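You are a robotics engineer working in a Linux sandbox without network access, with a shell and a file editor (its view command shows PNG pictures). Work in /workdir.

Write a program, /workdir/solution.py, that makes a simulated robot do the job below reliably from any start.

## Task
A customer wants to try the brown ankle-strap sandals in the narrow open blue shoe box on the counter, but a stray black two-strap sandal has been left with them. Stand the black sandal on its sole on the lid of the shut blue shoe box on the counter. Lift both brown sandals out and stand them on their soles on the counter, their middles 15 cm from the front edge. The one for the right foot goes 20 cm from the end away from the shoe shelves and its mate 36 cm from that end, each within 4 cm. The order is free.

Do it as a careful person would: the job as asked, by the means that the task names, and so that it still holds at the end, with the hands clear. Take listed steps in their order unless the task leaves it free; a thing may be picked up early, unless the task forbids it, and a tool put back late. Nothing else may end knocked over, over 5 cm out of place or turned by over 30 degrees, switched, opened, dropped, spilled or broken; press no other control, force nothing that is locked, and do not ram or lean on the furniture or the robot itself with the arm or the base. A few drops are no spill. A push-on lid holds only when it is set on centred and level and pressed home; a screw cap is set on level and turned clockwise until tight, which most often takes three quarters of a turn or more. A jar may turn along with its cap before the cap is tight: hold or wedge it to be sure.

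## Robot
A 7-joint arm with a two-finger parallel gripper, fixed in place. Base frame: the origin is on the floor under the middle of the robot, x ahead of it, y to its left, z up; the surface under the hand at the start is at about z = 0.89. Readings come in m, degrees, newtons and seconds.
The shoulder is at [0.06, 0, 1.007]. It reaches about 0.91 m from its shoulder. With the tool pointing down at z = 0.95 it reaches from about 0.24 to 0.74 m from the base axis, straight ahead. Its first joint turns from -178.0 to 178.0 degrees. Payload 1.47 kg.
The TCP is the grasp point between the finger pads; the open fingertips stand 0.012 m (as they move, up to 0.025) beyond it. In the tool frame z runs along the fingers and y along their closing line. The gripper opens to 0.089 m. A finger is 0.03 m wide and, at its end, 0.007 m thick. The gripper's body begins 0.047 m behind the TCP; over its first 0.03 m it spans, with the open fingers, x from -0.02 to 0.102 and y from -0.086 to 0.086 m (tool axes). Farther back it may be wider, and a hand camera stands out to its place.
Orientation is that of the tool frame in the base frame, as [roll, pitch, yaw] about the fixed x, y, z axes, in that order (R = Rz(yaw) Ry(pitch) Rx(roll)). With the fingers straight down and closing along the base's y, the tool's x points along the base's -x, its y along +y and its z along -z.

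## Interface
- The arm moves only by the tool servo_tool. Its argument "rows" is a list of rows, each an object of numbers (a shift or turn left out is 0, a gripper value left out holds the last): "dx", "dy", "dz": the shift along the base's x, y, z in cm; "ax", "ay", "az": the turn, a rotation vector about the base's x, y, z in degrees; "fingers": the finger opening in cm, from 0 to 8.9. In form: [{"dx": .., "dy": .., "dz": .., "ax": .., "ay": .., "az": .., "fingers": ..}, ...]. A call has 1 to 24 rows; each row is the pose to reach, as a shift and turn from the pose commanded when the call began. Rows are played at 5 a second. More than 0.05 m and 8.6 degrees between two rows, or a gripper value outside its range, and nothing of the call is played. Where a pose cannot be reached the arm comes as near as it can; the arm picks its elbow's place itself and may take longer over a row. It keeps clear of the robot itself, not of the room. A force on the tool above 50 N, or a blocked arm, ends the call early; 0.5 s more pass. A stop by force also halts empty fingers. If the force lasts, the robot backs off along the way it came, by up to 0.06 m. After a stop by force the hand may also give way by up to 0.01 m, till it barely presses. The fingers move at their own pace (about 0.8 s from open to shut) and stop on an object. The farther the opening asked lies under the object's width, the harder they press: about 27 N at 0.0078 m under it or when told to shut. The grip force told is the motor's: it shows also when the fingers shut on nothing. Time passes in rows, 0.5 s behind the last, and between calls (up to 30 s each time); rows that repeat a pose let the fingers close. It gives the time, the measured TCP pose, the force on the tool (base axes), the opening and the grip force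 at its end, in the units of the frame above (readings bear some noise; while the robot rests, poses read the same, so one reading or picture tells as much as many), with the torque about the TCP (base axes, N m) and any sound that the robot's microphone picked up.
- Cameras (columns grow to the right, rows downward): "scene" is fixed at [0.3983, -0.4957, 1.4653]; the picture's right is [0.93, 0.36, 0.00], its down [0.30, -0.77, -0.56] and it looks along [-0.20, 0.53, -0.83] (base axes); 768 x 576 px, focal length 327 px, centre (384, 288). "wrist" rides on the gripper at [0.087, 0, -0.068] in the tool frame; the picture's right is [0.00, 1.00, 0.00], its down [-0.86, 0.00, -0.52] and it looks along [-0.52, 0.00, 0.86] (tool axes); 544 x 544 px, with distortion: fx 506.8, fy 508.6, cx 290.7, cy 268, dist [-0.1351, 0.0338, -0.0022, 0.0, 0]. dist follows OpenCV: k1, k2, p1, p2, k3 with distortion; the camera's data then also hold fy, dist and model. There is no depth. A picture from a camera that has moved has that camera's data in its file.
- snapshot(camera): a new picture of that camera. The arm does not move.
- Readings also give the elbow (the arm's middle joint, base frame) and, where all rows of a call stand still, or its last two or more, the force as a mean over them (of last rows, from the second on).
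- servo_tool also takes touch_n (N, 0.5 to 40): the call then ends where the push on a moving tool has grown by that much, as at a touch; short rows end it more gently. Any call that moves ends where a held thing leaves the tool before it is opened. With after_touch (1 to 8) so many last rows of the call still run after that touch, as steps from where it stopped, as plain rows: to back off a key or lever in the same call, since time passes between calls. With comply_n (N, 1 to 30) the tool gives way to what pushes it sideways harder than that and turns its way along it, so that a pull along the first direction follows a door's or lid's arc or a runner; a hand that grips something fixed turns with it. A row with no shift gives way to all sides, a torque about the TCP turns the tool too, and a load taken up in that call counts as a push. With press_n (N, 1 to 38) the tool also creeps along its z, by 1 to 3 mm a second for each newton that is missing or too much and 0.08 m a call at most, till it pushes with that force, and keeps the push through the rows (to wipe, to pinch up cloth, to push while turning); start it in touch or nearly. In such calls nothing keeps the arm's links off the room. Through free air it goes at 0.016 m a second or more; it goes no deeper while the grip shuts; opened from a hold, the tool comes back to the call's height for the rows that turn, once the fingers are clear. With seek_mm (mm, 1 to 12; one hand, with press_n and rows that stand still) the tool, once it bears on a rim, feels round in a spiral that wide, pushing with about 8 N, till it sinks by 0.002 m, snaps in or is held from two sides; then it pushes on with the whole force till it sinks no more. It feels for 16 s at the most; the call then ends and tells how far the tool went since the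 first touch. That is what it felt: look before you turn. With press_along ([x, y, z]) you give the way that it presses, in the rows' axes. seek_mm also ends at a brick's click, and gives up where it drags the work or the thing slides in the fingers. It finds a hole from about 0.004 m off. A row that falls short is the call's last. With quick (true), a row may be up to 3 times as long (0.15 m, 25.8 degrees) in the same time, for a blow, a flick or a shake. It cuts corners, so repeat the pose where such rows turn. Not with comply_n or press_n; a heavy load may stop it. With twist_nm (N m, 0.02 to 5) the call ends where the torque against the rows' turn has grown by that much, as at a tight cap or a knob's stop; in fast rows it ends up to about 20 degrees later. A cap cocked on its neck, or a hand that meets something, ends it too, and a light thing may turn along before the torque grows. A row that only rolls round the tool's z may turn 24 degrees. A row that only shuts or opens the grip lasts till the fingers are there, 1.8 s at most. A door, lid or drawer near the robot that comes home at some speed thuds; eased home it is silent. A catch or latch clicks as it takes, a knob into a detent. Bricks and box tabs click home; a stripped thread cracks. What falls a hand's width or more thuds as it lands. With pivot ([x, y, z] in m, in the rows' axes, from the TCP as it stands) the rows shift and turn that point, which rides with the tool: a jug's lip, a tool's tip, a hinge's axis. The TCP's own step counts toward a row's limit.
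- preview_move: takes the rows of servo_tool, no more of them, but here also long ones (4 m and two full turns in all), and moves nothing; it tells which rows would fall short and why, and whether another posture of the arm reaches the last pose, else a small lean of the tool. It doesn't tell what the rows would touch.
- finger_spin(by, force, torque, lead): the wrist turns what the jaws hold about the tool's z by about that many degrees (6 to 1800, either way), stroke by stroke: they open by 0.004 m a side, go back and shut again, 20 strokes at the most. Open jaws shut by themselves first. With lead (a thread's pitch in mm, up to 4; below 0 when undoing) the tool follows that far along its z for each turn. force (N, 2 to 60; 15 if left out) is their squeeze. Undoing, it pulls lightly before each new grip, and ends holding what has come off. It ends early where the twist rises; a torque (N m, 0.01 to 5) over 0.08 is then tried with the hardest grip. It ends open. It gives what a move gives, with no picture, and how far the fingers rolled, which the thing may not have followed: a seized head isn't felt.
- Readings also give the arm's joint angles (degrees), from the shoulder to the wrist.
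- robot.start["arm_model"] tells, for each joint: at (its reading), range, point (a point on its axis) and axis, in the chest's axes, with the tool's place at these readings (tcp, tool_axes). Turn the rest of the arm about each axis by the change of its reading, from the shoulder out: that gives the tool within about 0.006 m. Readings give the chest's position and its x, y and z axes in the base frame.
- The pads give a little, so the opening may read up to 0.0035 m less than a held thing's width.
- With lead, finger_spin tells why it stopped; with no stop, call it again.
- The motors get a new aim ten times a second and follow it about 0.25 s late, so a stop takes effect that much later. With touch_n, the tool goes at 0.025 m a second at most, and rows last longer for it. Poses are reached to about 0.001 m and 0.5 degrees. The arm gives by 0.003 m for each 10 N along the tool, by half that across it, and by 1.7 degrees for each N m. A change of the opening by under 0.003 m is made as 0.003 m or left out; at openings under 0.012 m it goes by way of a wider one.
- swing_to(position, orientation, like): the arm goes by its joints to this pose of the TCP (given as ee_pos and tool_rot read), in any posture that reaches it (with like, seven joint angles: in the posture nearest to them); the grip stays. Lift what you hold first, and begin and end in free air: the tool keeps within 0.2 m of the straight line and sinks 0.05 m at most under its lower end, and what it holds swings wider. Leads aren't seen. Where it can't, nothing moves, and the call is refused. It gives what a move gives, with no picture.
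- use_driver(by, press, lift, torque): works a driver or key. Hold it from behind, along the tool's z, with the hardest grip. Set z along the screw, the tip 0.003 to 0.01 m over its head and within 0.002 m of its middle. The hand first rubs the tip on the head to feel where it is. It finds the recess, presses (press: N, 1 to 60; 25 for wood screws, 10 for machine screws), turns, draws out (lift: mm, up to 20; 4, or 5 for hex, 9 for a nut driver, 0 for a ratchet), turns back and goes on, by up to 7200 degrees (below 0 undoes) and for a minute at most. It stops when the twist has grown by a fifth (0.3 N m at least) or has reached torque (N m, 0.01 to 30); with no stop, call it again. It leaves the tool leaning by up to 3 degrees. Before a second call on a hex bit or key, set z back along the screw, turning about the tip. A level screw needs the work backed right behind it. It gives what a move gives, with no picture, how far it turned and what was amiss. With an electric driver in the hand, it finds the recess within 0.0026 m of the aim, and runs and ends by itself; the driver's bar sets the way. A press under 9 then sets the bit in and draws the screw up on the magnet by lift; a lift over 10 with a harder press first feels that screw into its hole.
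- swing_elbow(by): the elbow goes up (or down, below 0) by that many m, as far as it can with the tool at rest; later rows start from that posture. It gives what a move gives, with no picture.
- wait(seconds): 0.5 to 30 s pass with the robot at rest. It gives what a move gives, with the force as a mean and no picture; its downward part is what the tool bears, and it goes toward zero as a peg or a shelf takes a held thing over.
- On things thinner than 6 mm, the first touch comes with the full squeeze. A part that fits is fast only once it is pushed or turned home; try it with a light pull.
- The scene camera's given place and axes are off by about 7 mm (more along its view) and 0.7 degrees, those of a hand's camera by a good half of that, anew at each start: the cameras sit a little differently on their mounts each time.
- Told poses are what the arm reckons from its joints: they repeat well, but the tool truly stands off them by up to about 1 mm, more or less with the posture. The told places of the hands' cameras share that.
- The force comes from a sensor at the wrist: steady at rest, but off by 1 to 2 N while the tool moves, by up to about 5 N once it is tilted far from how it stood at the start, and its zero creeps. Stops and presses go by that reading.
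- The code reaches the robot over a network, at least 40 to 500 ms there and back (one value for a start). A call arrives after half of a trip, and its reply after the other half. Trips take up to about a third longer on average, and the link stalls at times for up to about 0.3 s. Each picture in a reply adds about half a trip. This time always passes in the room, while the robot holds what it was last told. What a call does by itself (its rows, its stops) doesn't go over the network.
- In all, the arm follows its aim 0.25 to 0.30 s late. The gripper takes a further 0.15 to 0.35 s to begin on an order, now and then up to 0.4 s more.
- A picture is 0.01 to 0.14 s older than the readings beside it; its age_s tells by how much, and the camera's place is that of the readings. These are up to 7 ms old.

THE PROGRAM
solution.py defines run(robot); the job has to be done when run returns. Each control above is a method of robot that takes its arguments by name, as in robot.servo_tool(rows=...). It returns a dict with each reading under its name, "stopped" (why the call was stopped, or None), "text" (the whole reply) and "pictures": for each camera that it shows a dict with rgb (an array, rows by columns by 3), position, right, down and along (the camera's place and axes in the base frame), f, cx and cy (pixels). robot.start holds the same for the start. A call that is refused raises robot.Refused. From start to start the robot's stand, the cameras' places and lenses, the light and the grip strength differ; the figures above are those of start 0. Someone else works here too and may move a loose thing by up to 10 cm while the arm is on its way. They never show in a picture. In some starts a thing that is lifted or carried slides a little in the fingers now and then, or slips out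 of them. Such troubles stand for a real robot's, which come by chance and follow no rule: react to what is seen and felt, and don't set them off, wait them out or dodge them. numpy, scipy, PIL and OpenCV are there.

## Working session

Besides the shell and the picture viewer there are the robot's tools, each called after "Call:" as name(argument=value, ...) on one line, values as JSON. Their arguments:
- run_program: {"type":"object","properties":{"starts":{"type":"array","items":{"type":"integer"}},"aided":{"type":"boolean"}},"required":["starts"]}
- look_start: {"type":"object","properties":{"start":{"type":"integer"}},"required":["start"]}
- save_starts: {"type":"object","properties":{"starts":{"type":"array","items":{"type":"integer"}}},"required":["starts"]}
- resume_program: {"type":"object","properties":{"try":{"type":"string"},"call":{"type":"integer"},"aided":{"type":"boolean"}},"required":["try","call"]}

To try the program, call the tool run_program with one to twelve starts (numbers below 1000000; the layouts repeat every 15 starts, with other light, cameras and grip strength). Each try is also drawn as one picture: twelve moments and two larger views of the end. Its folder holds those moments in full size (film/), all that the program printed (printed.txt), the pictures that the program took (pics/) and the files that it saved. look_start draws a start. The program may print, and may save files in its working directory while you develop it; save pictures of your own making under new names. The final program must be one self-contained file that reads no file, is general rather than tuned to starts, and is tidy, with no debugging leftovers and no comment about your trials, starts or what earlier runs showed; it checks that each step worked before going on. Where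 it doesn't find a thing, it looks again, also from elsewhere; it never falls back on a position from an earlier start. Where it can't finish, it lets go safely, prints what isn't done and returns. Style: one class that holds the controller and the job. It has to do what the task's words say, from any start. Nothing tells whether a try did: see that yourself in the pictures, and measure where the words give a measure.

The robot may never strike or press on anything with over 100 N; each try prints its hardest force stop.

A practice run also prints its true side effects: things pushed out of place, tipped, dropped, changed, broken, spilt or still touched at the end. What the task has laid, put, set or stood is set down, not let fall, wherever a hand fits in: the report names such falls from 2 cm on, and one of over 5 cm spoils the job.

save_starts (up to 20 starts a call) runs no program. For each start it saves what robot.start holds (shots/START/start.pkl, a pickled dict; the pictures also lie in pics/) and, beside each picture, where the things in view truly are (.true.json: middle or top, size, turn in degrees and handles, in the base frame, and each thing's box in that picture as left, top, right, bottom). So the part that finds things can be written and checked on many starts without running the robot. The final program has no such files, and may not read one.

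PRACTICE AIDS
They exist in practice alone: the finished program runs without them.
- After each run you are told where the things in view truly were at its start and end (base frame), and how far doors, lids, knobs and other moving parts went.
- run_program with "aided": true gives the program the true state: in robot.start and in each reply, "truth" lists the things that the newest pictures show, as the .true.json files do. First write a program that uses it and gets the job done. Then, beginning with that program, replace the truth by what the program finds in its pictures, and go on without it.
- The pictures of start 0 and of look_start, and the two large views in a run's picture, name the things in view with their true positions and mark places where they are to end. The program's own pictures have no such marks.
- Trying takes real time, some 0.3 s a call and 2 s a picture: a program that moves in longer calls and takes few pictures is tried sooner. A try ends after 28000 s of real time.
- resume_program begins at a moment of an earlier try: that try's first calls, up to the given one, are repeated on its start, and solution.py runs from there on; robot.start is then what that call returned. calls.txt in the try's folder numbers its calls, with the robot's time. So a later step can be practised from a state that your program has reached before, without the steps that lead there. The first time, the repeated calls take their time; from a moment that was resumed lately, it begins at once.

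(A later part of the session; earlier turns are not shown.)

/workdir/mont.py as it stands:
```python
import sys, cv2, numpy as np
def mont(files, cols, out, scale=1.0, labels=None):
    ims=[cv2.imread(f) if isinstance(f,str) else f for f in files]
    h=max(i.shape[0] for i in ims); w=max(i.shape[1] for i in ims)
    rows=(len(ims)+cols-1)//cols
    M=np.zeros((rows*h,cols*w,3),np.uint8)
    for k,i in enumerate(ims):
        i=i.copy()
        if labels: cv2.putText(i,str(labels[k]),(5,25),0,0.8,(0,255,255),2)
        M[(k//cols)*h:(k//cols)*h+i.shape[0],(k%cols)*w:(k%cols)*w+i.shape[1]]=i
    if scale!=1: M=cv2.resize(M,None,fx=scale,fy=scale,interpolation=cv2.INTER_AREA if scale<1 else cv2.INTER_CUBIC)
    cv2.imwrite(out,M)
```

```bash
cd /workdir; sed -n 760,1100p sol.py; cat tail.py; cat offplan.py; cat off.py
```

```text
        lowest = (blocks * pose[2, :3]).min(1).sum(1).min() + pose[2, 3]
        return min(lowest - level, self.distance(blocks, pose, points))

    def room(self, pose, opening, points, level=TOP):
        """How much more room than it needs the hand has at a pose."""
        return min(self.clearance(self.fingers(opening), pose, points, level) - 0.0015,
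                   self.clearance(HAND, pose, points, level) - 0.005)

    def obstacles(self, *but):
        return np.vstack([apply(thing.pose, thing.corners) for thing in self.known() if thing.name not in but])

    def grasps(self, sandal):
        """All ways to hold a sandal, as tool poses in its own frame."""
        shape, side = SANDALS[sandal.kind], sandal.side
        strap_x, strap_width, *_, skew = shape["straps"][0]
        found = []

        def add(cost, tip, approach, closing, width, opening):
            for sign in (1, -1):
                pose = aimed(np.array(tip) - self.fingertip(width) * approach, approach, sign * closing)
                found.append(SimpleNamespace(cost=cost, pose=pose, width=width, opening=opening))

        # By the two edges of the toe strap, with the fingertips just over the footbed.
        edges = unit((1, skew * side, 0))
        for angle in np.radians(np.arange(-78, 79, 6)):
            approach = apply(frame(turn=angle * edges), -Z)
            tip = strap_x * X - 0.015 * approach * (1, 1, 0) + (shape["sole"] + 0.005 + 0.015 * abs(np.sin(angle))) * Z
            add(0, tip, approach, edges, strap_width - 0.003, 0.065)
        # Across the middle of the sole, from above or from below.
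        for angle in np.radians(np.arange(-40, 41, 10)):
            approach, rise = np.array([np.sin(angle), 0, -np.cos(angle)]), 0.015 * abs(np.sin(angle))
            x = 0.004 + 0.012 * approach[0]
            add(0 if sandal.kind == "black" else 1, (x, 0.0045 * side, 0.004 + rise), approach, Y, 0.061, OPEN)
            add(1, (x, 0.0045 * side, 0.022), approach * (1, 1, -1), Y, 0.061, OPEN)
        # By the footbed and the underside, from either side.
        for sign in (1, -1):
            add(2, (shape["waist"], 0.0045 * side, 0.006), sign * Y, Z, 0.011, 0.034)
        return found

    def free_grasps(self, sandal):
        """The grasps that the hand can get to from above; tight ones cost more."""
        around = self.obstacles(sandal.name)
        everything = np.vstack([around, apply(sandal.pose, sandal.fine.points)])
        free = []
        for grasp in self.grasps(sandal):
            pose = sandal.pose @ grasp.pose
            if pose[2, 2] < -0.4:
                room = min(self.room(pose, grasp.width, around),
                           *(self.room(pose @ frame(-back * Z), grasp.opening, everything)
                             for back in np.linspace(0, STAND_OFF, 6)))
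                if room > 0:
                    grasp.cost += 1 + pose[2, 2] + 2 * max(0, 1 - room / 0.005)
                    grasp.cost += 2 * (self.distance(self.fingers(grasp.opening), pose, self.clutter) < 0.004)
                    free.append(grasp)
        return free

    def goal(self, name):
        """Where a sandal is to stand: along the lid, or on the counter with its toe to the front."""
        if name == "black":
            return self.things["shut box"].pose @ frame(BOXES["shut box"][2] * Z)
        return self.counter @ frame((self.inward * FROM_END[name], FROM_FRONT, 0), -np.pi / 2 * Z)

    def in_the_way(self, name, pose):
        """Whether a sandal at this pose takes up the place of another."""
        return any(near(self.goal(other), pose, 0.11, 180) for other in FROM_END if other != name)

    def spots(self, sandal, final):
        """Free places for a sandal, with their costs: at its goal, or else on the counter for the while."""
        name = sandal.name
        if not final:
            options = [(6, self.counter @ frame((self.inward * along, FROM_FRONT, 0), heading * Z))
                       for along in np.arange(0.08, 1.1, 0.04) for heading in (-np.pi / 2, np.pi / 2)]
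            options = [(cost + 2 * self.in_the_way(name, pose) + 3 * apart(pose, sandal.pose)[0], pose)
                       for cost, pose in options]
        elif name == "black":
            options = [(40 * np.hypot(x, y), self.goal(name) @ frame((x, y, 0), heading * Z))
                       for x in (0, -0.02, 0.02) for y in (0, -0.02, 0.02) for heading in (0, np.pi)]
        else:
            options = [(60 * np.hypot(x, y) + cost, self.goal(name) @ frame((x, y, 0), heading * Z))
                       for x in (0, -0.012, 0.007, 0.014) for y in (0, -0.01, 0.01)
                       for heading, cost in ((0, 0), (np.pi, 2), (0.3, 2), (-0.3, 2))]
        around = self.obstacles(name, "shut box" if final and name == "black" else None)
        return [(cost + 2 * max(0, 1 - self.distance(sandal.blocks, pose, self.clutter) / 0.01), pose)
                for cost, pose in options if self.distance(sandal.blocks, pose, around) > (0.01 if final else 0.04)]

    def route(self, sandal, hold, start, end):
        """A low way for the tool, from above one pose to above another, that clears everything."""
        around = np.vstack([self.obstacles(sandal.name), self.clutter])
        hand = np.vstack([HAND, self.fingers(hold.width)])
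        poses, heights = [start, *between(start, end, 0.035, 14)], []
        for pose in poses:
            pose, spare = raised(pose, CRUISE + 0.1), 0
            while spare == 0 or spare > 0.003:
                pose = frame(-spare * Z) @ pose
                spare = min(self.clearance(hand, pose, around) - 0.02,
                            self.clearance(sandal.blocks, pose @ inv(hold.pose), around) - 0.025) or -1
            heights.append(pose[2, 3])
        heights = np.minimum(np.maximum.accumulate(heights), np.maximum.accumulate(heights[::-1])[::-1])
        return [raised(pose, height) for pose, height in zip(poses, heights)]

    def plan(self, sandal, grasps, to_goal=True):
        """The cheapest way to take a sandal with one of these grasps and set it down, or None.

        Where the hand can't stand it flat, it is set down rolled a little and settles. A sandal that
        can't be stood at its goal in one go is put on a free spot, turned as far upright as can be.
        """
        options, around = [], self.obstacles(sandal.name)
        for final, rolls in ((True, (0, 5, 10, 15)), (False, (0, 15, 30, 45, 90, 105, 120)))[not to_goal:]:
            spots = self.spots(sandal, final)
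            for roll in np.union1d(rolls, np.negative(rolls)):
                rolled = frame(turn=np.radians(roll) * X)
                rolled = frame(-apply(rolled, sandal.corners)[:, 2].min() * Z) @ rolled
                for grasp in grasps:
                    if self.room(rolled @ grasp.pose, grasp.opening, around[:0], level=0) > 0.001:
                        for cost, spot in spots:
                            end = spot @ rolled @ grasp.pose
                            cost += grasp.cost + abs(roll) / (10 if final else 30)
                            options.append((cost + apart(sandal.pose @ grasp.pose, end)[1] / 180, grasp, end))
        for _, grasp, end in sorted(options, key=lambda option: option[0])[:400]:
            start, away = sandal.pose @ grasp.pose, end @ frame(-0.06 * Z)
            leave = [end, away, raised(away, CRUISE)]
            if min(self.room(pose, grasp.opening, around) for pose in leave[:2]) < 0 or self.posture(leave) is None:
                continue
            way = self.route(sandal, grasp, start, end)
            plan = SimpleNamespace(grasp=grasp, way=way, end=end, joints=None)
            if self.held:
                if self.can_follow(way + leave, np.radians(self.state["joint angles"])):
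                    return plan
            else:
                before = start @ frame(-STAND_OFF * Z)
                plan.joints = self.posture([raised(before, CRUISE), before, start, *way, *leave])
                if plan.joints is not None:
                    return plan
        return None

    # ---------------------------------------------------------------- handling

    def pick(self, sandal, plan):
        """Grip a sandal and lift it. False if it wasn't where it had been seen or the fingers missed it."""
        grasp = plan.grasp
        pose = sandal.pose @ grasp.pose
        before = pose @ frame(-STAND_OFF * Z)
        if not (self.swing(raised(before, CRUISE), plan.joints)
                and self.move_by_way_of([before], opening=grasp.opening) and self.still_there(sandal)):
            return False
        self.feel_toward(pose)
        if near(self.tool, pose, 0.006, 3) and self.still_there(sandal):
            self.set_fingers(0)
            if abs(self.state["grip_width"] - grasp.width) < 0.008:
                self.held, self.hold = sandal, grasp
                self.move_by_way_of(plan.way[:1], step=0.015)
                return True
            self.set_fingers(grasp.opening)
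        self.move_by_way_of([before], step=0.02)
        return False

    def watch(self):
        """See how the sandal now sits in the fingers. Gives the view, or None if the sandal has slipped out."""
        sandal, hold = self.held, self.hold
        sandal.pose = self.tool @ inv(hold.pose)
        if self.state["grip_width"] < 0.35 * hold.width:
            self.held, sandal.pose, sandal.lost_at = None, None, frame((TOP + 0.05 - sandal.pose[2, 3]) * Z) @ sandal.pose
            return None
        view = self.snapshot()
        old, new = [fit(sandal, sandal.pose, [view], [view.depth]) for fit in (self.judge, self.refine)]
        if new.good and new.quality > old.quality + 0.05:
            sandal.pose, hold.pose = new.pose, inv(new.pose) @ self.tool
        return view

    def lid_below(self, view):
        """Whether the view past the held sandal shows the lid where it is believed to be."""
        lid = self.things["shut box"]
        sight = cv2.erode(self.clear_sight(view, lid.name), np.ones((15, 15)))
        fit = self.judge(lid, lid.pose, [view], [sight])
        return fit.quality > 0.55 or abs(fit.score) < 1000 and abs(fit.quality) > 0.3

    def carry(self, sandal):
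        """Carry the held sandal to its place and lower it till it rests, planning anew whenever it slides."""
        to_goal = True
        for _ in range(6):
            if not self.watch():
                return
            plan = self.plan(sandal, [self.hold], to_goal)
            if plan is None:
                break
            rest = plan.end @ inv(self.hold.pose)
            arrived = self.move_by_way_of(plan.way)
            view = self.watch()
            if not view:
                return
            if rest[2, 3] > TOP + 0.07 and not self.lid_below(view):
                to_goal = False
            elif arrived and near(plan.end @ inv(self.hold.pose), rest, 0.008, 6):
                self.feel_toward(frame(-0.02 * Z) @ plan.end)
                if not self.watch():
                    return
                if near(sandal.pose, rest, 0.015, 12):
                    return self.release()
                self.move_by_way_of(plan.way[-1:], step=0.015)
        self.let_go()

    def release(self):
        """Open the fingers and draw them back."""
        self.set_fingers(self.hold.opening)
        self.held = None
        self.move_by_way_of([self.tool @ frame(-0.06 * Z)], step=0.015)

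    def let_go(self):
        """Lower the held sandal onto whatever is below it, and release it there."""
        self.feel_toward(frame((TOP - self.tool[2, 3]) * Z) @ self.tool)
        self.held.pose = self.tool @ inv(self.hold.pose)
        self.release()

    # ---------------------------------------------------------------- the job

    def in_place(self, name):
        """Whether a sandal, as last seen, stands on its sole where it belongs."""
        sandal = self.things[name]
        if sandal.pose is None or self.things["shut box"].pose is None and name == "black":
            return False
        local = inv(self.goal(name)) @ sandal.pose
        if local[2, 2] < np.cos(np.radians(8)) or abs(local[2, 3]) > 0.01:
            return False
        if name == "black":
            return np.all(abs(apply(local, sandal.corners)[:, :2]) < np.array(BOXES["shut box"][:2]) / 2 + 0.005)
        return np.hypot(*local[:2, 3]) < 0.026

    def must_wait(self, sandal):
        """Whether another sandal lies on this one or in its place, and so has to go first."""
        for other in self.known(but=sandal.name):
            if other.kind != "box" and other.pose[2, 3] > sandal.pose[2, 3] + 0.01:
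                if any(self.distance(sandal.blocks, frame(up * Z) @ sandal.pose, apply(other.pose, other.corners)) == 0
                       for up in (0.03, 0.06, 0.09)):
                    return True
        return not self.spots(sandal, final=True) and not self.in_the_way(sandal.name, sandal.pose)

    def relocate(self, name):
        """One attempt at taking a sandal to its place. False if there is no way to at present."""
        if name == "black" and not self.locate("shut box"):
            return False
        sandal = self.things[name]
        plan = None if self.must_wait(sandal) else self.plan(sandal, self.free_grasps(sandal))
        if plan and self.pick(sandal, plan):
            self.carry(sandal)
        return plan is not None

    def work(self):
        """Go on until every sandal has been seen in its place since the hand last touched anything."""
        tries = dict.fromkeys(DUTIES, 0)
        queue = list(DUTIES)
        while queue:
            name = queue.pop(0)
            found = self.locate(name)
            if self.in_place(name) or tries[name] >= MOST_TRIES:
                continue
            if found and self.relocate(name):
                tries[name] += 1
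                queue = [name] + sorted((other for other in DUTIES if other != name), key=self.in_place)
            else:
                tries[name] += 2
                queue.append(name)

    def run(self):
        try:
            if self.survey():
                self.work()
            else:
                print("The counter's end and the two shoe boxes were not all found.")
        except self.robot.Refused as refusal:
            print("The robot refused a move:", refusal)
        if self.held:
            self.let_go()
        self.rise()
        for name, duty in DUTIES.items():
            print("Done:" if self.in_place(name) else "Not done:", duty)


def run(robot):
    SandalJob(robot).run()


# ======== dev logging only ========
import time, pickle, builtins, traceback
np.set_printoptions(precision=1, suppress=True, linewidth=200)
def log(*a): builtins.print(*a, file=open('log.txt', 'a'))
_U = unit([1, 1, 0]); _V = unit([1, -1, 0])
class Dev(SandalJob):
    truth = None; nv = 0; nc = 0; keep = False
    def uvh(s, p):
        l = apply(inv(s.counter), p); return np.array([l[0] * s.inward, l[1], l[2]]) * 1e3
    def say(s, th, pose=None):
        pose = th.pose if pose is None else pose
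        if pose is None: return 'None'
        c = apply(pose, Z * (.026 if th.kind != 'box' else .05)); yaw = np.degrees(np.arctan2(pose[1, 0], pose[0, 0])); tilt = np.degrees(np.arccos(min(1, pose[2, 2])))
        out = '%s y%.0f t%.0f' % (s.uvh(c), yaw, tilt)
        key = {'open box': 'harbour', 'shut box': 'lid', 'black': 'black two'}.get(th.name, 'walnut ankle')
        T = [t for t in s.truth or [] if key in t['name'] and 'centre' in t]
        if T:
            t = min(T, key=lambda t: np.linalg.norm(c - t['centre'])); d = (c - t['centre']) * 1e3; m = 90 if th.kind == 'box' else 360
            out += ' ERR %s' % np.array([d @ _U, d @ _V, d[2] * (th.kind != 'box'), (yaw - t['yaw'] + m / 2) % m - m / 2, tilt - t.get('tilt', 0)])
        return out
    def snapshot(s):
        real = s.robot
        class P:
            def snapshot(_, camera):
                r = real.snapshot(camera=camera); s.truth = r.get('truth'); s.pic = r['pictures'][camera]; return r
        s.robot = P()
        try: v = super().snapshot()
        finally: s.robot = real
        s.nv += 1; v.n = s.nv; return v
    def draw(s, tag, views, things):
        ims = []
        for v in views:
            im = (255 * (v.rgb[..., ::-1].clip(0, 255) / 255) ** .7).astype(np.uint8).copy()
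            for th, pose in things:
                if pose is None: continue
                d = s.render(v, th, pose); e = cv2.morphologyEx(np.minimum(d, 2), cv2.MORPH_GRADIENT, np.ones((2, 2))) > .012
                im[e] = {'left': (0, 255, 0), 'right': (255, 0, 255), 'black': (0, 255, 255)}.get(th.name, (255, 255, 0))
            ims.append(im)
        s.nc += 1; cv2.imwrite('d%02d_%s.jpg' % (s.nc, tag.replace(' ', '')), np.hstack(ims))
    def search(s, thing, views, sights):
        f = super().search(thing, views, sights); s.lastfit = f; return f
    def recognise(s, name, views):
        t = time.time(); ok = super().recognise(name, views); f = s.lastfit
        log('  rec', name, ok, len(views), None if f is None else 'q%.2f s%.0f' % (f.quality, f.score / 1e3), s.say(s.things[name]), '%.1fs' % (time.time() - t))
        if name not in BOXES or not ok: s.draw('rec' + name, views, [(s.things[name], s.things[name].pose if ok else f and f.pose)])
        return ok
    def find_counter(s, views):
        ok = super().find_counter(views); log('counter', ok, len(views), ok and s.counter[:2, 3] * 1e3, ok and np.degrees(np.arctan2(s.counter[1, 1], s.counter[0, 1])), 'wood', s.wood, 'mount', s.mount_error[:3, 3] * 1e3); return ok
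    def locate(s, name):
        log('LOCATE', name, 't', s.state['t']); return super().locate(name)
    def look(s, *a):
        v = super().look(*a)
        if v is None: log('  no view', a)
        return v
    def swing(s, pose, joints):
        ok = super().swing(pose, joints)
        if not ok: log('  SWING FAILED', pose[:3, 3] * 1e3, np.degrees(joints))
        return ok
    def move(s, poses, opening=None, **o):
        ok = super().move(poses, opening, **o); s.truth = s.state.get('truth') or s.truth
        if not ok: log('  stop', (s.state['stopped'] or '')[:90], 'short', np.array(apart(s.tool, poses[-1])) * (1e3, 1), 'F', s.state['ft_force'], [l[:150] for l in s.state['text'].split('\n') if 'reach' in l])
        return ok
    def plan(s, sandal, grasps, to_goal=True):
        t = time.time(); p = super().plan(sandal, grasps, to_goal)
        if p is None: log('  NO PLAN', len(grasps)); return p
        g = p.grasp; rest = p.end @ inv(g.pose)
        log('  plan', len(grasps), 'cost %.2f w%.0f' % (g.cost, g.width * 1e3), 'z', g.pose[:3, 2] * 10, 'x', g.pose[:3, 0] * 10, 'rest', SandalJob.__name__[:0] + s.say(sandal, rest).split('ERR')[0], 'h', [int((q[2, 3] - TOP) * 1e3) for q in p.way[::3]], '%.1fs' % (time.time() - t))
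        return p
    def judge(s, *a):
        f = super().judge(*a); s.fits.append((f, a[2])); del s.fits[:-3]; return f
    fits = []
    def still_there(s, sandal):
        ok = super().still_there(sandal); (a, v), (b, _) = s.fits[-2:]
        log('  there', ok, 'q %.2f %.2f ratio %.2f' % (a.quality, b.quality, a.score / max(b.score, 1)), np.array(apart(a.pose, b.pose)) * (1e3, 1)); s.draw('there', v, [(sandal, a.pose)]); return ok
    def set_fingers(s, o):
        super().set_fingers(o)
        if o < OPEN: log('  fingers', o, s.state['grip_width'], s.state['finger_force'], s.state['ft_force'])
    def watch(s):
        th = s.held; v = super().watch()
        if not v: log('  LOST', s.state['grip_width']); return v
        (a, _), (b, _) = s.fits[-2:]
        log('  watch w%.1f q %.2f %.2f' % (s.state['grip_width'] * 1e3, a.quality, b.quality), 'SLID' if th.pose is b.pose else '', np.array(apart(a.pose, b.pose)) * (1e3, 1), 'old', s.say(th, a.pose).split('ERR')[-1], 'new', s.say(th, b.pose)); s.draw('watch', [v], [(th, th.pose)]); return v
    def lid_below(s, v):
        ok = super().lid_below(v); f = s.fits[-1][0]; log('  lid', ok, '%.2f %.0f' % (f.quality, f.score / 1e3)); return ok
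    def let_go(s):
        log('  LET GO'); super().let_go()
def run(robot):
    t = time.time(); J = Dev(robot)
    try: J.run()
    except Exception: log(traceback.format_exc()); print('EXC', traceback.format_exc()[-600:])
    log('END t', J.state['t'], 'real %.0f cpu %.0f' % (time.time() - t, time.process_time()), 'pics', J.nv)
from off import *
def show(J,name,plan,t):
    if plan is None: print(name,'NO PLAN',t); return
    s=J.things[name]; g=plan.grasp; st=s.pose@g.pose; rest=plan.end@inv(g.pose); loc=inv(J.goal(name))@rest
    around=J.obstacles(name)
    print(name,'cost %.2f w %.3f'%(g.cost,g.width),'zS',g.pose[:3,2].round(2),'xW',st[:3,0].round(2),'zW',st[:3,2].round(2),'room %.1f'%(1e3*J.room(st,g.opening,np.vstack([around,apply(s.pose,s.fine.points)]))),
      'rest',(loc[:3,3]*1e3).round(),'yaw %d tilt %d'%(np.degrees(np.arctan2(loc[1,0],loc[0,0])),round(np.degrees(np.arccos(min(1,loc[2,2]))))),'q',None if plan.joints is None else np.degrees(plan.joints).round(),'h',[int((p[2,3]-TOP)*1e3) for p in plan.way],'t %.1f'%t)
def go(J,n):
    t=time.time(); s=J.things[n]; F=J.free_grasps(s); p=J.plan(s,F); print(len(F),J.must_wait(s),end=' '); show(J,n,p,time.time()-t)
    if p: s.pose=p.end@inv(p.grasp.pose)
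    return p
if __name__=='__main__':
  for r in RUNS[:3]:
    J,S=setup(r); J.find_counter(S); T=J.things
    print([J.recognise(n,S) for n in BOXES])
    K=[view(J,n) for n in ('k0','k1')]; J.recognise('black',K); J.note_clutter(S); J.note_clutter(K); print(len(J.clutter))
    go(J,'black')
    A=[view(J,n) for n in ('Aa','Ab')]; J.recognise('left',A); T['right'].pose=None
    A=[view(J,n) for n in ('Ba','Bb')]; J.recognise('right',A)
    go(J,'left'); go(J,'right')
import sys,time,glob,pickle
import numpy as np, cv2
import sol
from sol import *
from mont import mont
np.set_printoptions(precision=4, suppress=True, linewidth=160)
L=lambda p:pickle.load(open(p,'rb'))
RUNS=sorted(glob.glob('runs/006_*')+glob.glob('runs/007_*'),key=lambda s:int(s.split('start')[1]))
U=unit([1,1,0]); V=unit([1,-1,0])
class Fake:
    def __init__(s,run): s.run=run; s.start=L(f"shots/{run.split('start')[1]}/start.pkl")
    def snapshot(s,camera): return {'pictures':{'wrist':s.pic}}
def view(J,n):
    p=L(f'{J.robot.run}/{n}.pkl'); J.robot.pic=p; J.state=dict(ee_pos=p['ee_pos'],tool_rot=p['tool_rot'],grip_width=p['grip']); v=J.snapshot(); v.truth=p['truth']; return v
def origin(run):
    t=[t for t in L(f'{run}/k0.pkl')['truth'] if 'harbour' in t['name']][0]; O=np.array(t['centre'])-.61*U-.19*V; O[2]=.89; return O
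def setup(run):
    J=SandalJob(Fake(run)); S=[view(J,f's{i}') for i in range(4)]; J.calibrate(S); J.measure_wood(S); return J,S
def overlay(J,v,fits):
    im=(255*(v.rgb[...,::-1].clip(0,255)/255)**.7).astype(np.uint8).copy(); im[v.depth==0]//=2
    for th,pose in fits:
        d=J.render(v,th,pose); e=cv2.morphologyEx(np.minimum(d,2),cv2.MORPH_GRADIENT,np.ones((2,2)))>.009
        im[e]={'left':(0,255,0),'right':(255,0,255),'black':(0,255,255)}.get(th.name,(255,255,0))
    return im
def centre(th,pose):
    return apply(pose,Z*(.026 if th.kind!='box' else BOXES[th.name][2]/2))
def err(J,fit,truth):
    th=fit.thing; key={'open box':'harbour','shut box':'lid','black':'black two'}.get(th.name,'walnut ankle')
    c=centre(th,fit.pose); T=[t for t in truth if key in t['name'] and 'centre' in t]
    if not T: return np.full(5,np.nan)
    t=min(T,key=lambda t:np.linalg.norm(c-t['centre'])); d=(c-t['centre'])*1e3
    yaw=np.degrees(np.arctan2(fit.pose[1,0],fit.pose[0,0]))-t['yaw']; m=90 if th.kind=='box' else 360
    return np.array([d@U,d@V,d[2],(yaw+m/2)%m-m/2,np.degrees(np.arccos(min(1,fit.pose[2,2])))-t.get('tilt',0)])
```

```bash
cd /workdir; cat runs/008_start1/log.txt | cut -c1-200; ls runs/008_start1 | head -80
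```

```text
counter True 6 [ -48.1 -570.2] -44.50000000000002 wood [169.5 138.5  93.9] mount [-0.6  0.2 -5.5]
  rec shut box True 6 q0.81 s76 [835.5 196.6  50. ] y-45 t0 ERR [-0.2 -1.5 -0.   0.   0. ] 0.5s
  rec open box True 6 q0.42 s19 [597.7 193.9  50. ] y-45 t0 0.8s
LOCATE black t 17.5
  rec open box True 3 q0.52 s105 [596.4 194.6  50. ] y135 t0 ERR [ 1.1 -1.4  0.   0.1  0. ] 1.2s
  rec black True 3 q0.75 s79 [596.7 197.4 127.3] y-135 t1 ERR [0.7 0.7 1.3 0.4 0.8] 1.5s
LOCATE shut box t 28.6
  rec shut box True 3 q0.89 s370 [835.5 197.3  50. ] y-45 t0 ERR [-0.2 -0.8 -0.  -0.3  0. ] 0.6s
  plan 17 cost 0.02 w61 z [ 1.7  0.  -9.8] x [-9.8  0.  -1.7] rest [835.5 197.3 124. ] y-45 t0  h [152, 152, 150] 0.4s
  there True q 0.67 0.69 ratio 0.91 [9.8 0.6]
  there True q 0.59 0.71 ratio 0.83 [6.8 5.6]
  stop  short [6.1 0. ] F [-3.2, 3.8, 10.6] []
  fingers 0 0.0516 26.1 [-3.2, 3.8, 10.6]
  stop  short [7.3 0.5] F [-0.3, -0.3, -0.4] []
LOCATE black t 59.0
  no view (array([ 0.5, -0.3,  1. ]), array([-0.4,  0.4, -1. ]), 0.36)
  SWING FAILED [ 397.3 -188.1 1224.7] [-28.2 -53.6   0.6 144.3  -9.1  32.9   2.4]
  no view (array([ 0.5, -0.3,  1. ]), array([ 0.4, -0.4, -1. ]), 0.36)
  rec open box True 3 q0.48 s38 [596.3 196.6  50. ] y135 t0 ERR [ 0.3 -0.2  0.  -0.2  0. ] 0.9s
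  rec black True 3 q0.75 s46 [595.6 201.6 126.4] y-135 t2 ERR [ 0.3 -0.1  0.4  0.   2.1] 1.3s
LOCATE shut box t 70.4
  rec shut box True 3 q0.89 s370 [835.8 197.5  50. ] y-45 t0 ERR [ 0.1 -0.6 -0.  -0.2  0. ] 0.7s
  plan 17 cost 0.01 w61 z [-1.7  0.  -9.8] x [-9.8  0.   1.7] rest [835.8 197.5 124. ] y135 t0  h [154, 153, 150] 0.4s
  there True q 0.73 0.76 ratio 0.90 [5.4 3.1]
  there True q 0.67 0.73 ratio 0.89 [4.  1.3]
  fingers 0 0.0612 22.7 [-1.7, 1.2, 3.4]
  watch w60.9 q 0.44 0.68 SLID [10.3  1.4] old  [ 0.3 -2.   1.4  0.1  2. ] new [592.7 204.4 141.9] y-135 t1 ERR [-2.5  1.4 -8.1  0.2  1. ]
  plan 1 cost 0.01 w61 z [-1.6  0.2 -9.9] x [-9.9 -0.   1.6] rest [835.8 197.5 124. ] y135 t0  h [162, 162, 160] 0.1s
  watch w60.9 q 0.57 0.61  [0.6 0.5] old  [-1.1 -2.7 -7.6 -0.3 -0.9] new [836.  198.8 149.1] y135 t0 ERR [-1.1 -2.1 -7.9 -0.1 -0.6]
  lid True 0.98 87
  stop stopped in row 10: the force on the tool changed by as much as was asked; the commanded po short [12.6  0.1] F [0.1, -0.3, 0.0] []
  watch w60.9 q 0.64 0.65  [0.5 0.4] old  [-1.1 -2.  -7.4 -0.2 -0.9] new [835.9 197.3 116.2] y135 t0 ERR [-1.3 -2.3 -7.8 -0.1 -0.6]
LOCATE black t 111.2
  no view (array([ 0.7, -0.1,  1. ]), array([-0.4, -0.4, -1. ]), 0.36)
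  rec shut box True 3 q0.85 s166 [835.8 197.3  50. ] y135 t0 ERR [ 0.1 -0.8 -0.   0.1  0. ] 0.8s
  rec black True 3 q0.74 s48 [836.8 200.6 125.2] y135 t2 ERR [-1.   0.3  1.2  0.4  1.6] 1.6s
LOCATE left t 119.5
  rec open box True 3 q0.63 s125 [596.2 196.   50. ] y135 t0 ERR [ 0.9 -1.5  0.   0.   0. ] 0.9s
  rec left True 3 q0.76 s26 [554.8 195.7  42.2] y135 t89 ERR [ 0.5 -1.3  1.2 -0.4  0.6] 2.6s
  plan 8 cost 0.21 w34 z [ 0.8 -9.5 -3.1] x [ 0.2 -3.1  9.5] rest [362.3 143.   29.5] y136 t5  h [209, 197, 97] 0.1s
  there True q 0.86 0.89 ratio 0.97 [2.5 1.1]
  there True q 0.85 0.87 ratio 0.97 [1.  0.3]
  fingers 0 0.0325 24.0 [-0.6, 1.1, 1.3]
  watch w31.9 q 0.63 0.78 SLID [10.6  6.7] old  [-1.4 -2.6  2.7 -1.1  5.5] new [549.4 194.7 160.6] y136 t82 ERR [-7.  -3.  -3.4  0.3 -1.1]
  plan 1 cost 0.21 w34 z [ 0.9 -9.1 -4.1] x [ 0.  -4.1  9.1] rest [360. 143.  26.] y136 t0  h [218, 208, 108, 96] 0.1s
  watch w31.9 q 0.85 0.85  [1.1 1.3] old  [ 2.7 -2.4 -7.6 -0.5 -1.8] new [360.3 143.1  74.2] y136 t1 ERR [ 3.5 -2.8 -7.8  0.5 -0.9]
  stop stopped in row 14: the force on the tool changed by as much as was asked; the commanded po short [11.   0.5] F [-0.4, 1.7, 1.0] []
  watch w31.9 q 0.86 0.85  [2.6 0.6] old  [ 3.3 -2.6 -8.6 -0.2  0.4] new [359.5 142.9  20. ] y136 t1 ERR [ 2.7 -2.9 -6.   0.2  0.9]
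  fingers 0.065 0.0647 0.1 [-0.1, 1.5, 0.9]
LOCATE left t 166.5
  rec left True 3 q0.80 s58 [356.6 145.5  26.4] y136 t1 ERR [-0.2 -0.4  0.4  0.2  0.8] 1.8s
LOCATE right t 177.5
  rec open box True 3 q0.79 s98 [595.3 196.1  50. ] y135 t0 ERR [ 1.4 -1.3 -0.  -0.1  0. ] 1.1s
  rec right True 3 q0.73 s17 [636.  196.1  41.8] y136 t88 ERR [ 0.4 -2.4  0.8  0.7  0.1] 1.3s
  plan 8 cost 0.21 w34 z [ 0.8  9.5 -3.1] x [0.2 3.1 9.5] rest [193.3 150.   35.8] y136 t15  h [209, 214, 154, 127, 85] 0.1s
  there True q 0.84 0.89 ratio 0.96 [1.1 1.4]
  there True q 0.77 0.78 ratio 0.95 [3.8 1.5]
  fingers 0 0.0319 26.5 [-0.4, -0.1, 1.1]
  watch w31.9 q 0.75 0.84 SLID [11.   3.3] old  [ 0.1 -2.6  0.1  0.7  2.1] new [644.  195.9 160.2] y136 t85 ERR [ 8.4 -2.7 -5.8  0.8 -1.2]
  plan 1 cost 0.21 w34 z [ 0.8  9.3 -3.6] x [0.3 3.6 9.3] rest [195.5 150.   32.7] y136 t10  h [216, 216, 162, 157, 93] 0.1s
  watch w31.9 q 0.82 0.86  [3.9 2.6] old  [-1.7 -1.9 -9.7 -0.  -1.8] new [194.8 151.7  64.1] y136 t8 ERR [ -3.5  -1.3 -11.9  -0.2  -4.3]
  stop stopped in row 11: the force on the tool changed by as much as was asked; the commanded po short [1.5 0.4] F [-0.8, -1.4, -2.3] []
  watch w31.9 q 0.81 0.86 SLID [ 8.9 13.1] old  [  0.4  -1.6 -12.8   0.3   9.7] new [193.7 149.5  19.4] y135 t3 ERR [-1.1 -1.3 -7.6  0.4  3.4]
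  watch w31.9 q 0.85 0.87  [2.6 2.3] old  [-1.6 -1.4 -7.7  0.4  3.3] new [190.2 150.1  69.7] y135 t1 ERR [-4.6 -2.1 -9.3  0.1  1.1]
  plan 1 cost 0.21 w34 z [ 0.8  8.2 -5.6] x [0.2 5.6 8.3] rest [197.7 150.   29.5] y136 t5  h [93] 0.0s
  watch w31.9 q 0.84 0.86  [1.3 1.9] old  [-0.4 -1.7 -6.6  0.4 -3.7] new [196.  149.4  64.5] y135 t7 ERR [-2.3 -2.1 -7.5 -0.1 -1.9]
  stop stopped in row 11: the force on the tool changed by as much as was asked; the commanded po short [13.4  0.2] F [-0.5, -1.3, -2.4] []
  watch w31.9 q 0.86 0.87  [2.4 4.2] old  [-0.6 -1.8 -8.2  0.5 -2.1] new [193.5 149.2  22.6] y136 t9 ERR [-4.8 -2.3 -8.4  0.7  2.1]
  fingers 0.065 0.0644 0.0 [-0.4, -1.3, -0.7]
LOCATE right t 229.2
  rec right True 3 q0.80 s56 [201.6 150.5  26.3] y135 t1 ERR [ 1.1 -0.4  0.3  0.2  1. ] 1.3s
LOCATE black t 240.8
  no view (array([ 0.7, -0.1,  1. ]), array([-0.4, -0.4, -1. ]), 0.36)
  rec shut box True 3 q0.86 s160 [836. 197.  50.] y135 t0 ERR [ 0.2 -1.1 -0.   0.1  0. ] 0.6s
  rec black True 3 q0.74 s47 [837.1 200.3 125.2] y135 t2 ERR [-0.8  0.1  1.2  0.2  1.5] 1.0s
LOCATE left t 249.9
  rec left True 3 q0.80 s55 [356.6 145.6  26.2] y136 t0 ERR [-0.1 -0.2  0.2  0.2  0.5] 1.3s
END t 259.1 real 326 cpu 33 pics 59
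calls.txt
d01_recblack.jpg
d02_there.jpg
d03_there.jpg
d04_recblack.jpg
d05_there.jpg
d06_there.jpg
d07_watch.jpg
d08_watch.jpg
d09_watch.jpg
d10_recblack.jpg
d11_recleft.jpg
d12_there.jpg
d13_there.jpg
d14_watch.jpg
d15_watch.jpg
d16_watch.jpg
d17_recleft.jpg
d18_recright.jpg
d19_there.jpg
d20_there.jpg
d21_watch.jpg
d22_watch.jpg
d23_watch.jpg
d24_watch.jpg
d25_watch.jpg
d26_watch.jpg
d27_recright.jpg
d28_recblack.jpg
d29_recleft.jpg
film
film.png
log.txt
pics
printed.txt
solution.py
```

```bash
cd /workdir; cat runs/008_start0/log.txt | cut -c1-200
```

```text
counter True 6 [ -83.8 -529.8] -45.0 wood [191.6 144.2  91.7] mount [1.9 1.9 2.9]
  rec shut box True 6 q0.83 s90 [834.6 192.4  50. ] y135 t0 ERR [ 1.2 -2.1 -0.  -0.1  0. ] 0.5s
  rec open box True 6 q0.39 s19 [596.6 193.3  50. ] y-45 t0 0.8s
LOCATE black t 16.5
  rec open box True 3 q0.51 s109 [594.8 193.   50. ] y-45 t0 ERR [ 0.4 -1.5  0.   0.1  0. ] 1.1s
  rec black True 3 q0.69 s77 [594.8 194.6 127.2] y-135 t1 ERR [0.4 0.2 1.2 0.2 0.5] 1.4s
LOCATE shut box t 27.7
  rec shut box True 3 q0.88 s392 [834.1 192.3  50. ] y-45 t0 ERR [ 0.7 -2.2 -0.  -0.5  0. ] 0.9s
  plan 17 cost 0.00 w61 z [  0.   0. -10.] x [-10.   0.   0.] rest [834.1 192.3 124. ] y-45 t0  h [150, 149, 148] 0.2s
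  there True q 0.65 0.65 ratio 0.93 [10.   2.6]
  there True q 0.61 0.67 ratio 0.90 [5.4 6.4]
  fingers 0 0.0608 21.3 [-0.4, 0.3, 0.7]
  watch w60.5 q 0.44 0.68 SLID [12.1  1.6] old  [ 0.1 -1.2  2.4  0.   0.4] new [588.8 197.1 140.4] y-135 t1 ERR [-7.1  1.3 -7.6 -0.4  1.4]
  plan 1 cost 0.00 w61 z [  0.3   0.  -10. ] x [-10.   -0.1  -0.3] rest [834.1 192.3 124. ] y-45 t0  h [161, 160, 158] 0.0s
  watch w60.5 q 0.56 0.62 SLID [0.6 1. ] old  [ 1.   7.3 -8.  -0.5 -0.7] new [833.9 191.7 150.4] y-46 t1 ERR [ 1.2  6.5 -7.6 -0.8 -0.4]
  lid True 0.99 71
  stop stopped in row 10: the force on the tool changed by as much as was asked; the commanded po short [11.8  0.4] F [-0.1, 0.0, -0.5] []
  watch w60.5 q 0.52 0.63 SLID [2.6 3.4] old  [ 0.9  6.6 -7.9 -0.9  0.4] new [834.2 195.9 116.2] y-45 t2 ERR [ 1.5 10.6 -7.8 -0.5  1.1]
LOCATE black t 68.5
  no view (array([ 0.6, -0.1,  1. ]), array([-0.4, -0.4, -1. ]), 0.36)
  rec shut box True 3 q0.86 s178 [834.6 192.3  50. ] y-45 t0 ERR [ 1.2 -2.2 -0.  -0.2  0. ] 0.7s
  rec black True 3 q0.69 s48 [832.8 184.3 125.8] y-45 t2 ERR [ 0.1 -1.   1.8 -0.4  2.4] 1.2s
LOCATE left t 79.2
  rec open box True 3 q0.62 s131 [594.8 192.   50. ] y-45 t0 ERR [ 1.  -3.1  0.  -0.   0. ] 1.3s
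  rec left True 3 q0.76 s28 [553.5 192.1  42.3] y135 t88 ERR [ 0.8 -3.   1.3 -0.4  0.3] 1.4s
  rec right True 3 q0.73 s27 [636.2 191.9  42. ] y135 t88 ERR [ 0.8 -4.   1.   0.4  0.4] 1.3s
  plan 8 cost 0.21 w34 z [ 0.8 -9.5 -3.1] x [ 0.2 -3.1  9.5] rest [362.3 143.   29.5] y135 t5  h [209, 197, 99] 0.1s
  there True q 0.82 0.87 ratio 0.93 [1.5 0.5]
  there True q 0.82 0.85 ratio 0.96 [1.  0.5]
  fingers 0 0.032 23.8 [0.6, -0.2, 0.5]
  watch w31.7 q 0.58 0.72 SLID [5.  0.4] old  [ 1.9 -2.8  0.5 -0.6  0.2] new [548.4 193.2 165.1] y135 t88 ERR [-2.9 -2.  -0.9 -0.3  0.1]
  plan 1 cost 0.21 w34 z [ 0.8 -9.5 -3.1] x [ 0.2 -3.1  9.5] rest [362.3 143.   29.5] y135 t5  h [210, 203, 106, 93] 0.1s
  watch w31.7 q 0.79 0.84 SLID [5.9 4.1] old  [ 1.  -2.4 -2.8  0.6  1. ] new [361.5 141.5  71. ] y134 t1 ERR [ 1.1 -4.2 -8.  -0.3 -3. ]
  stop stopped in row 13: the force on the tool changed by as much as was asked; the commanded po short [14.4  0.4] F [-0.2, 0.0, -1.7] []
  watch w31.7 q 0.84 0.84  [3.3 3.1] old  [-0.5 -3.6 -9.3 -0.8  1.4] new [362.7 140.9  21.2] y134 t2 ERR [ 0.2 -4.1 -6.8 -0.7  1.7]
  fingers 0.065 0.0653 0.0 [-0.1, 0.0, -0.2]
LOCATE left t 124.3
  rec left True 3 q0.81 s61 [362.8 142.8  26.7] y135 t0 ERR [ 0.3 -2.2  0.7  0.3  0.4] 1.8s
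LOCATE right t 135.6
  rec open box True 3 q0.79 s104 [595.3 191.7  50. ] y-45 t0 ERR [ 1.5 -3.4 -0.  -0.1  0. ] 1.1s
  rec right True 3 q0.71 s17 [636.  191.5  42.7] y136 t88 ERR [ 0.6 -4.3  1.7  0.5 -0. ] 1.3s
  plan 8 cost 0.21 w34 z [ 0.8  9.5 -3.1] x [0.2 3.1 9.5] rest [193.3 150.   35.8] y135 t15  h [209, 214, 155, 124, 86] 0.2s
  there True q 0.85 0.89 ratio 0.97 [1.3 1.1]
  there True q 0.74 0.76 ratio 0.96 [1.1 1.4]
  fingers 0 0.032 24.3 [0.1, -0.3, 0.5]
  watch w33.6 q 0.66 0.83 SLID [17.8  6.6] old  [ 1.2  4.3 16.7 -2.2  9. ] new [629.4 185.9 152.1] y134 t86 ERR [-6.  -1.5  2.1 -4.   7.2]
  plan 1 cost 0.21 w34 z [-0.2  9.4 -3.3] x [-0.3  3.3  9.4] rest [193.3 150.   35.8] y135 t15  h [232, 233, 167, 145, 85] 0.1s
  watch w32.3 q 0.57 0.85 SLID [8.2 6.2] old  [-4.  -1.7 13.1  0.9 -0.9] new [196.3 149.1  60.5] y135 t21 ERR [-0.8 -1.5  6.5  1.4  5.3]
  watch w32.3 q 0.84 0.87  [8.2 6.7] old  [-0.8 -1.5  6.5  1.4  5.3] new [196.2 149.2  53.7] y136 t15 ERR [-0.8 -1.4 -0.3  1.8 -0.6]
  plan 1 cost 0.21 w34 z [-0.1  9.7 -2.3] x [-0.3  2.3  9.7] rest [195.7 144.3  32.7] y152 t10  h [90] 0.1s
  watch w32.3 q 0.83 0.84  [8.3 9.8] old  [ 0.4 -0.6  6.7  3.2  0.9] new [194.8 145.1  51.4] y151 t2 ERR [-0.2 -0.6  0.4  2.1 -6.7]
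  stop stopped in row 7: the force on the tool changed by as much as was asked; the commanded pos short [20.7  0.8] F [0.0, 0.5, -0.7] []
  watch w32.0 q 0.81 0.87 SLID [ 3.4 10.8] old  [-4.  -2.2 -0.7 -1.   3.8] new [198.5 145.   37.2] y155 t2 ERR [-0.7 -2.1  2.2  1.9 -4.1]
  fingers 0.065 0.0646 0.1 [0.4, -0.3, 0.0]
LOCATE right t 180.4
  SWING FAILED [ 193.5 -354.6 1138.3] [-69.3 -54.1   5.3 153.6 -25.9  33.3  14.7]
  no view (array([ 0.2, -0.5,  0.9]), array([-0.2, -0.5, -1. ]), 0.36)
  SWING FAILED [ 168.1 -311.4 1130. ] [-70.5 -76.3   2.5 171.2 -24.5  22.9   9. ]
  no view (array([ 0.2, -0.5,  0.9]), array([-0.1, -0.7, -1. ]), 0.36)
  no view (array([ 0.2, -0.5,  0.9]), array([-0., -1., -1.]), 0.36)
  rec right True 3 q0.80 s55 [199.6 143.5  27.6] y150 t1 ERR [ 1.9 -2.2  1.6 -0.3  1.5] 1.4s
LOCATE black t 193.2
  no view (array([ 0.6, -0.1,  1. ]), array([-0.4, -0.4, -1. ]), 0.36)
  rec shut box True 3 q0.88 s171 [834.9 192.1  50. ] y-45 t0 ERR [ 1.4 -2.3 -0.  -0.1  0. ] 0.7s
  rec black True 3 q0.71 s46 [833.7 184.5 125.4] y-45 t0 ERR [ 1.  -0.8  1.4 -0.1  0.1] 1.3s
LOCATE left t 203.8
  rec left True 3 q0.80 s58 [363.  142.8  26.6] y135 t0 ERR [ 0.5 -2.2  0.6  0.3  0.4] 1.4s
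END t 214.6 real 271 cpu 30 pics 50
```

```bash
cd /workdir; sed -n 28,50p runs/008_start1/calls.txt | cut -c1-300; cat mont.py; python3 -c "
import cv2,numpy as np
r='runs/008_start1/'
ims=[cv2.imread(r+n) for n in ('d02_there.jpg','d03_there.jpg','d05_there.jpg','d06_there.jpg','d07_watch.jpg','d08_watch.jpg')]
cv2.imwrite('v/a.jpg',np.vstack([np.hstack(ims[:3]),np.hstack(ims[3:])]))"
```

```text
28 51.0 s servo_tool
29 51.3 s snapshot
30 54.1 s servo_tool
31 56.9 s servo_tool
32 59.0 s servo_tool
33 60.2 s servo_tool
34 62.6 s swing_to
35 62.9 s snapshot
36 65.6 s swing_to
37 66.0 s snapshot
38 70.4 s swing_to
39 70.7 s snapshot
40 78.1 s swing_to
41 78.4 s snapshot
42 80.9 s swing_to
43 81.2 s snapshot
44 83.5 s swing_to
45 83.8 s snapshot
46 87.5 s swing_to
47 88.5 s servo_tool
48 88.8 s snapshot
49 94.1 s servo_tool
50 94.4 s snapshot
import sys, cv2, numpy as np
def mont(files, cols, out, scale=1.0, labels=None):
    ims=[cv2.imread(f) if isinstance(f,str) else f for f in files]
    h=max(i.shape[0] for i in ims); w=max(i.shape[1] for i in ims)
    rows=(len(ims)+cols-1)//cols
    M=np.zeros((rows*h,cols*w,3),np.uint8)
    for k,i in enumerate(ims):
        i=i.copy()
        if labels: cv2.putText(i,str(labels[k]),(5,25),0,0.8,(0,255,255),2)
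        M[(k//cols)*h:(k//cols)*h+i.shape[0],(k%cols)*w:(k%cols)*w+i.shape[1]]=i
    if scale!=1: M=cv2.resize(M,None,fx=scale,fy=scale,interpolation=cv2.INTER_AREA if scale<1 else cv2.INTER_CUBIC)
    cv2.imwrite(out,M)
```

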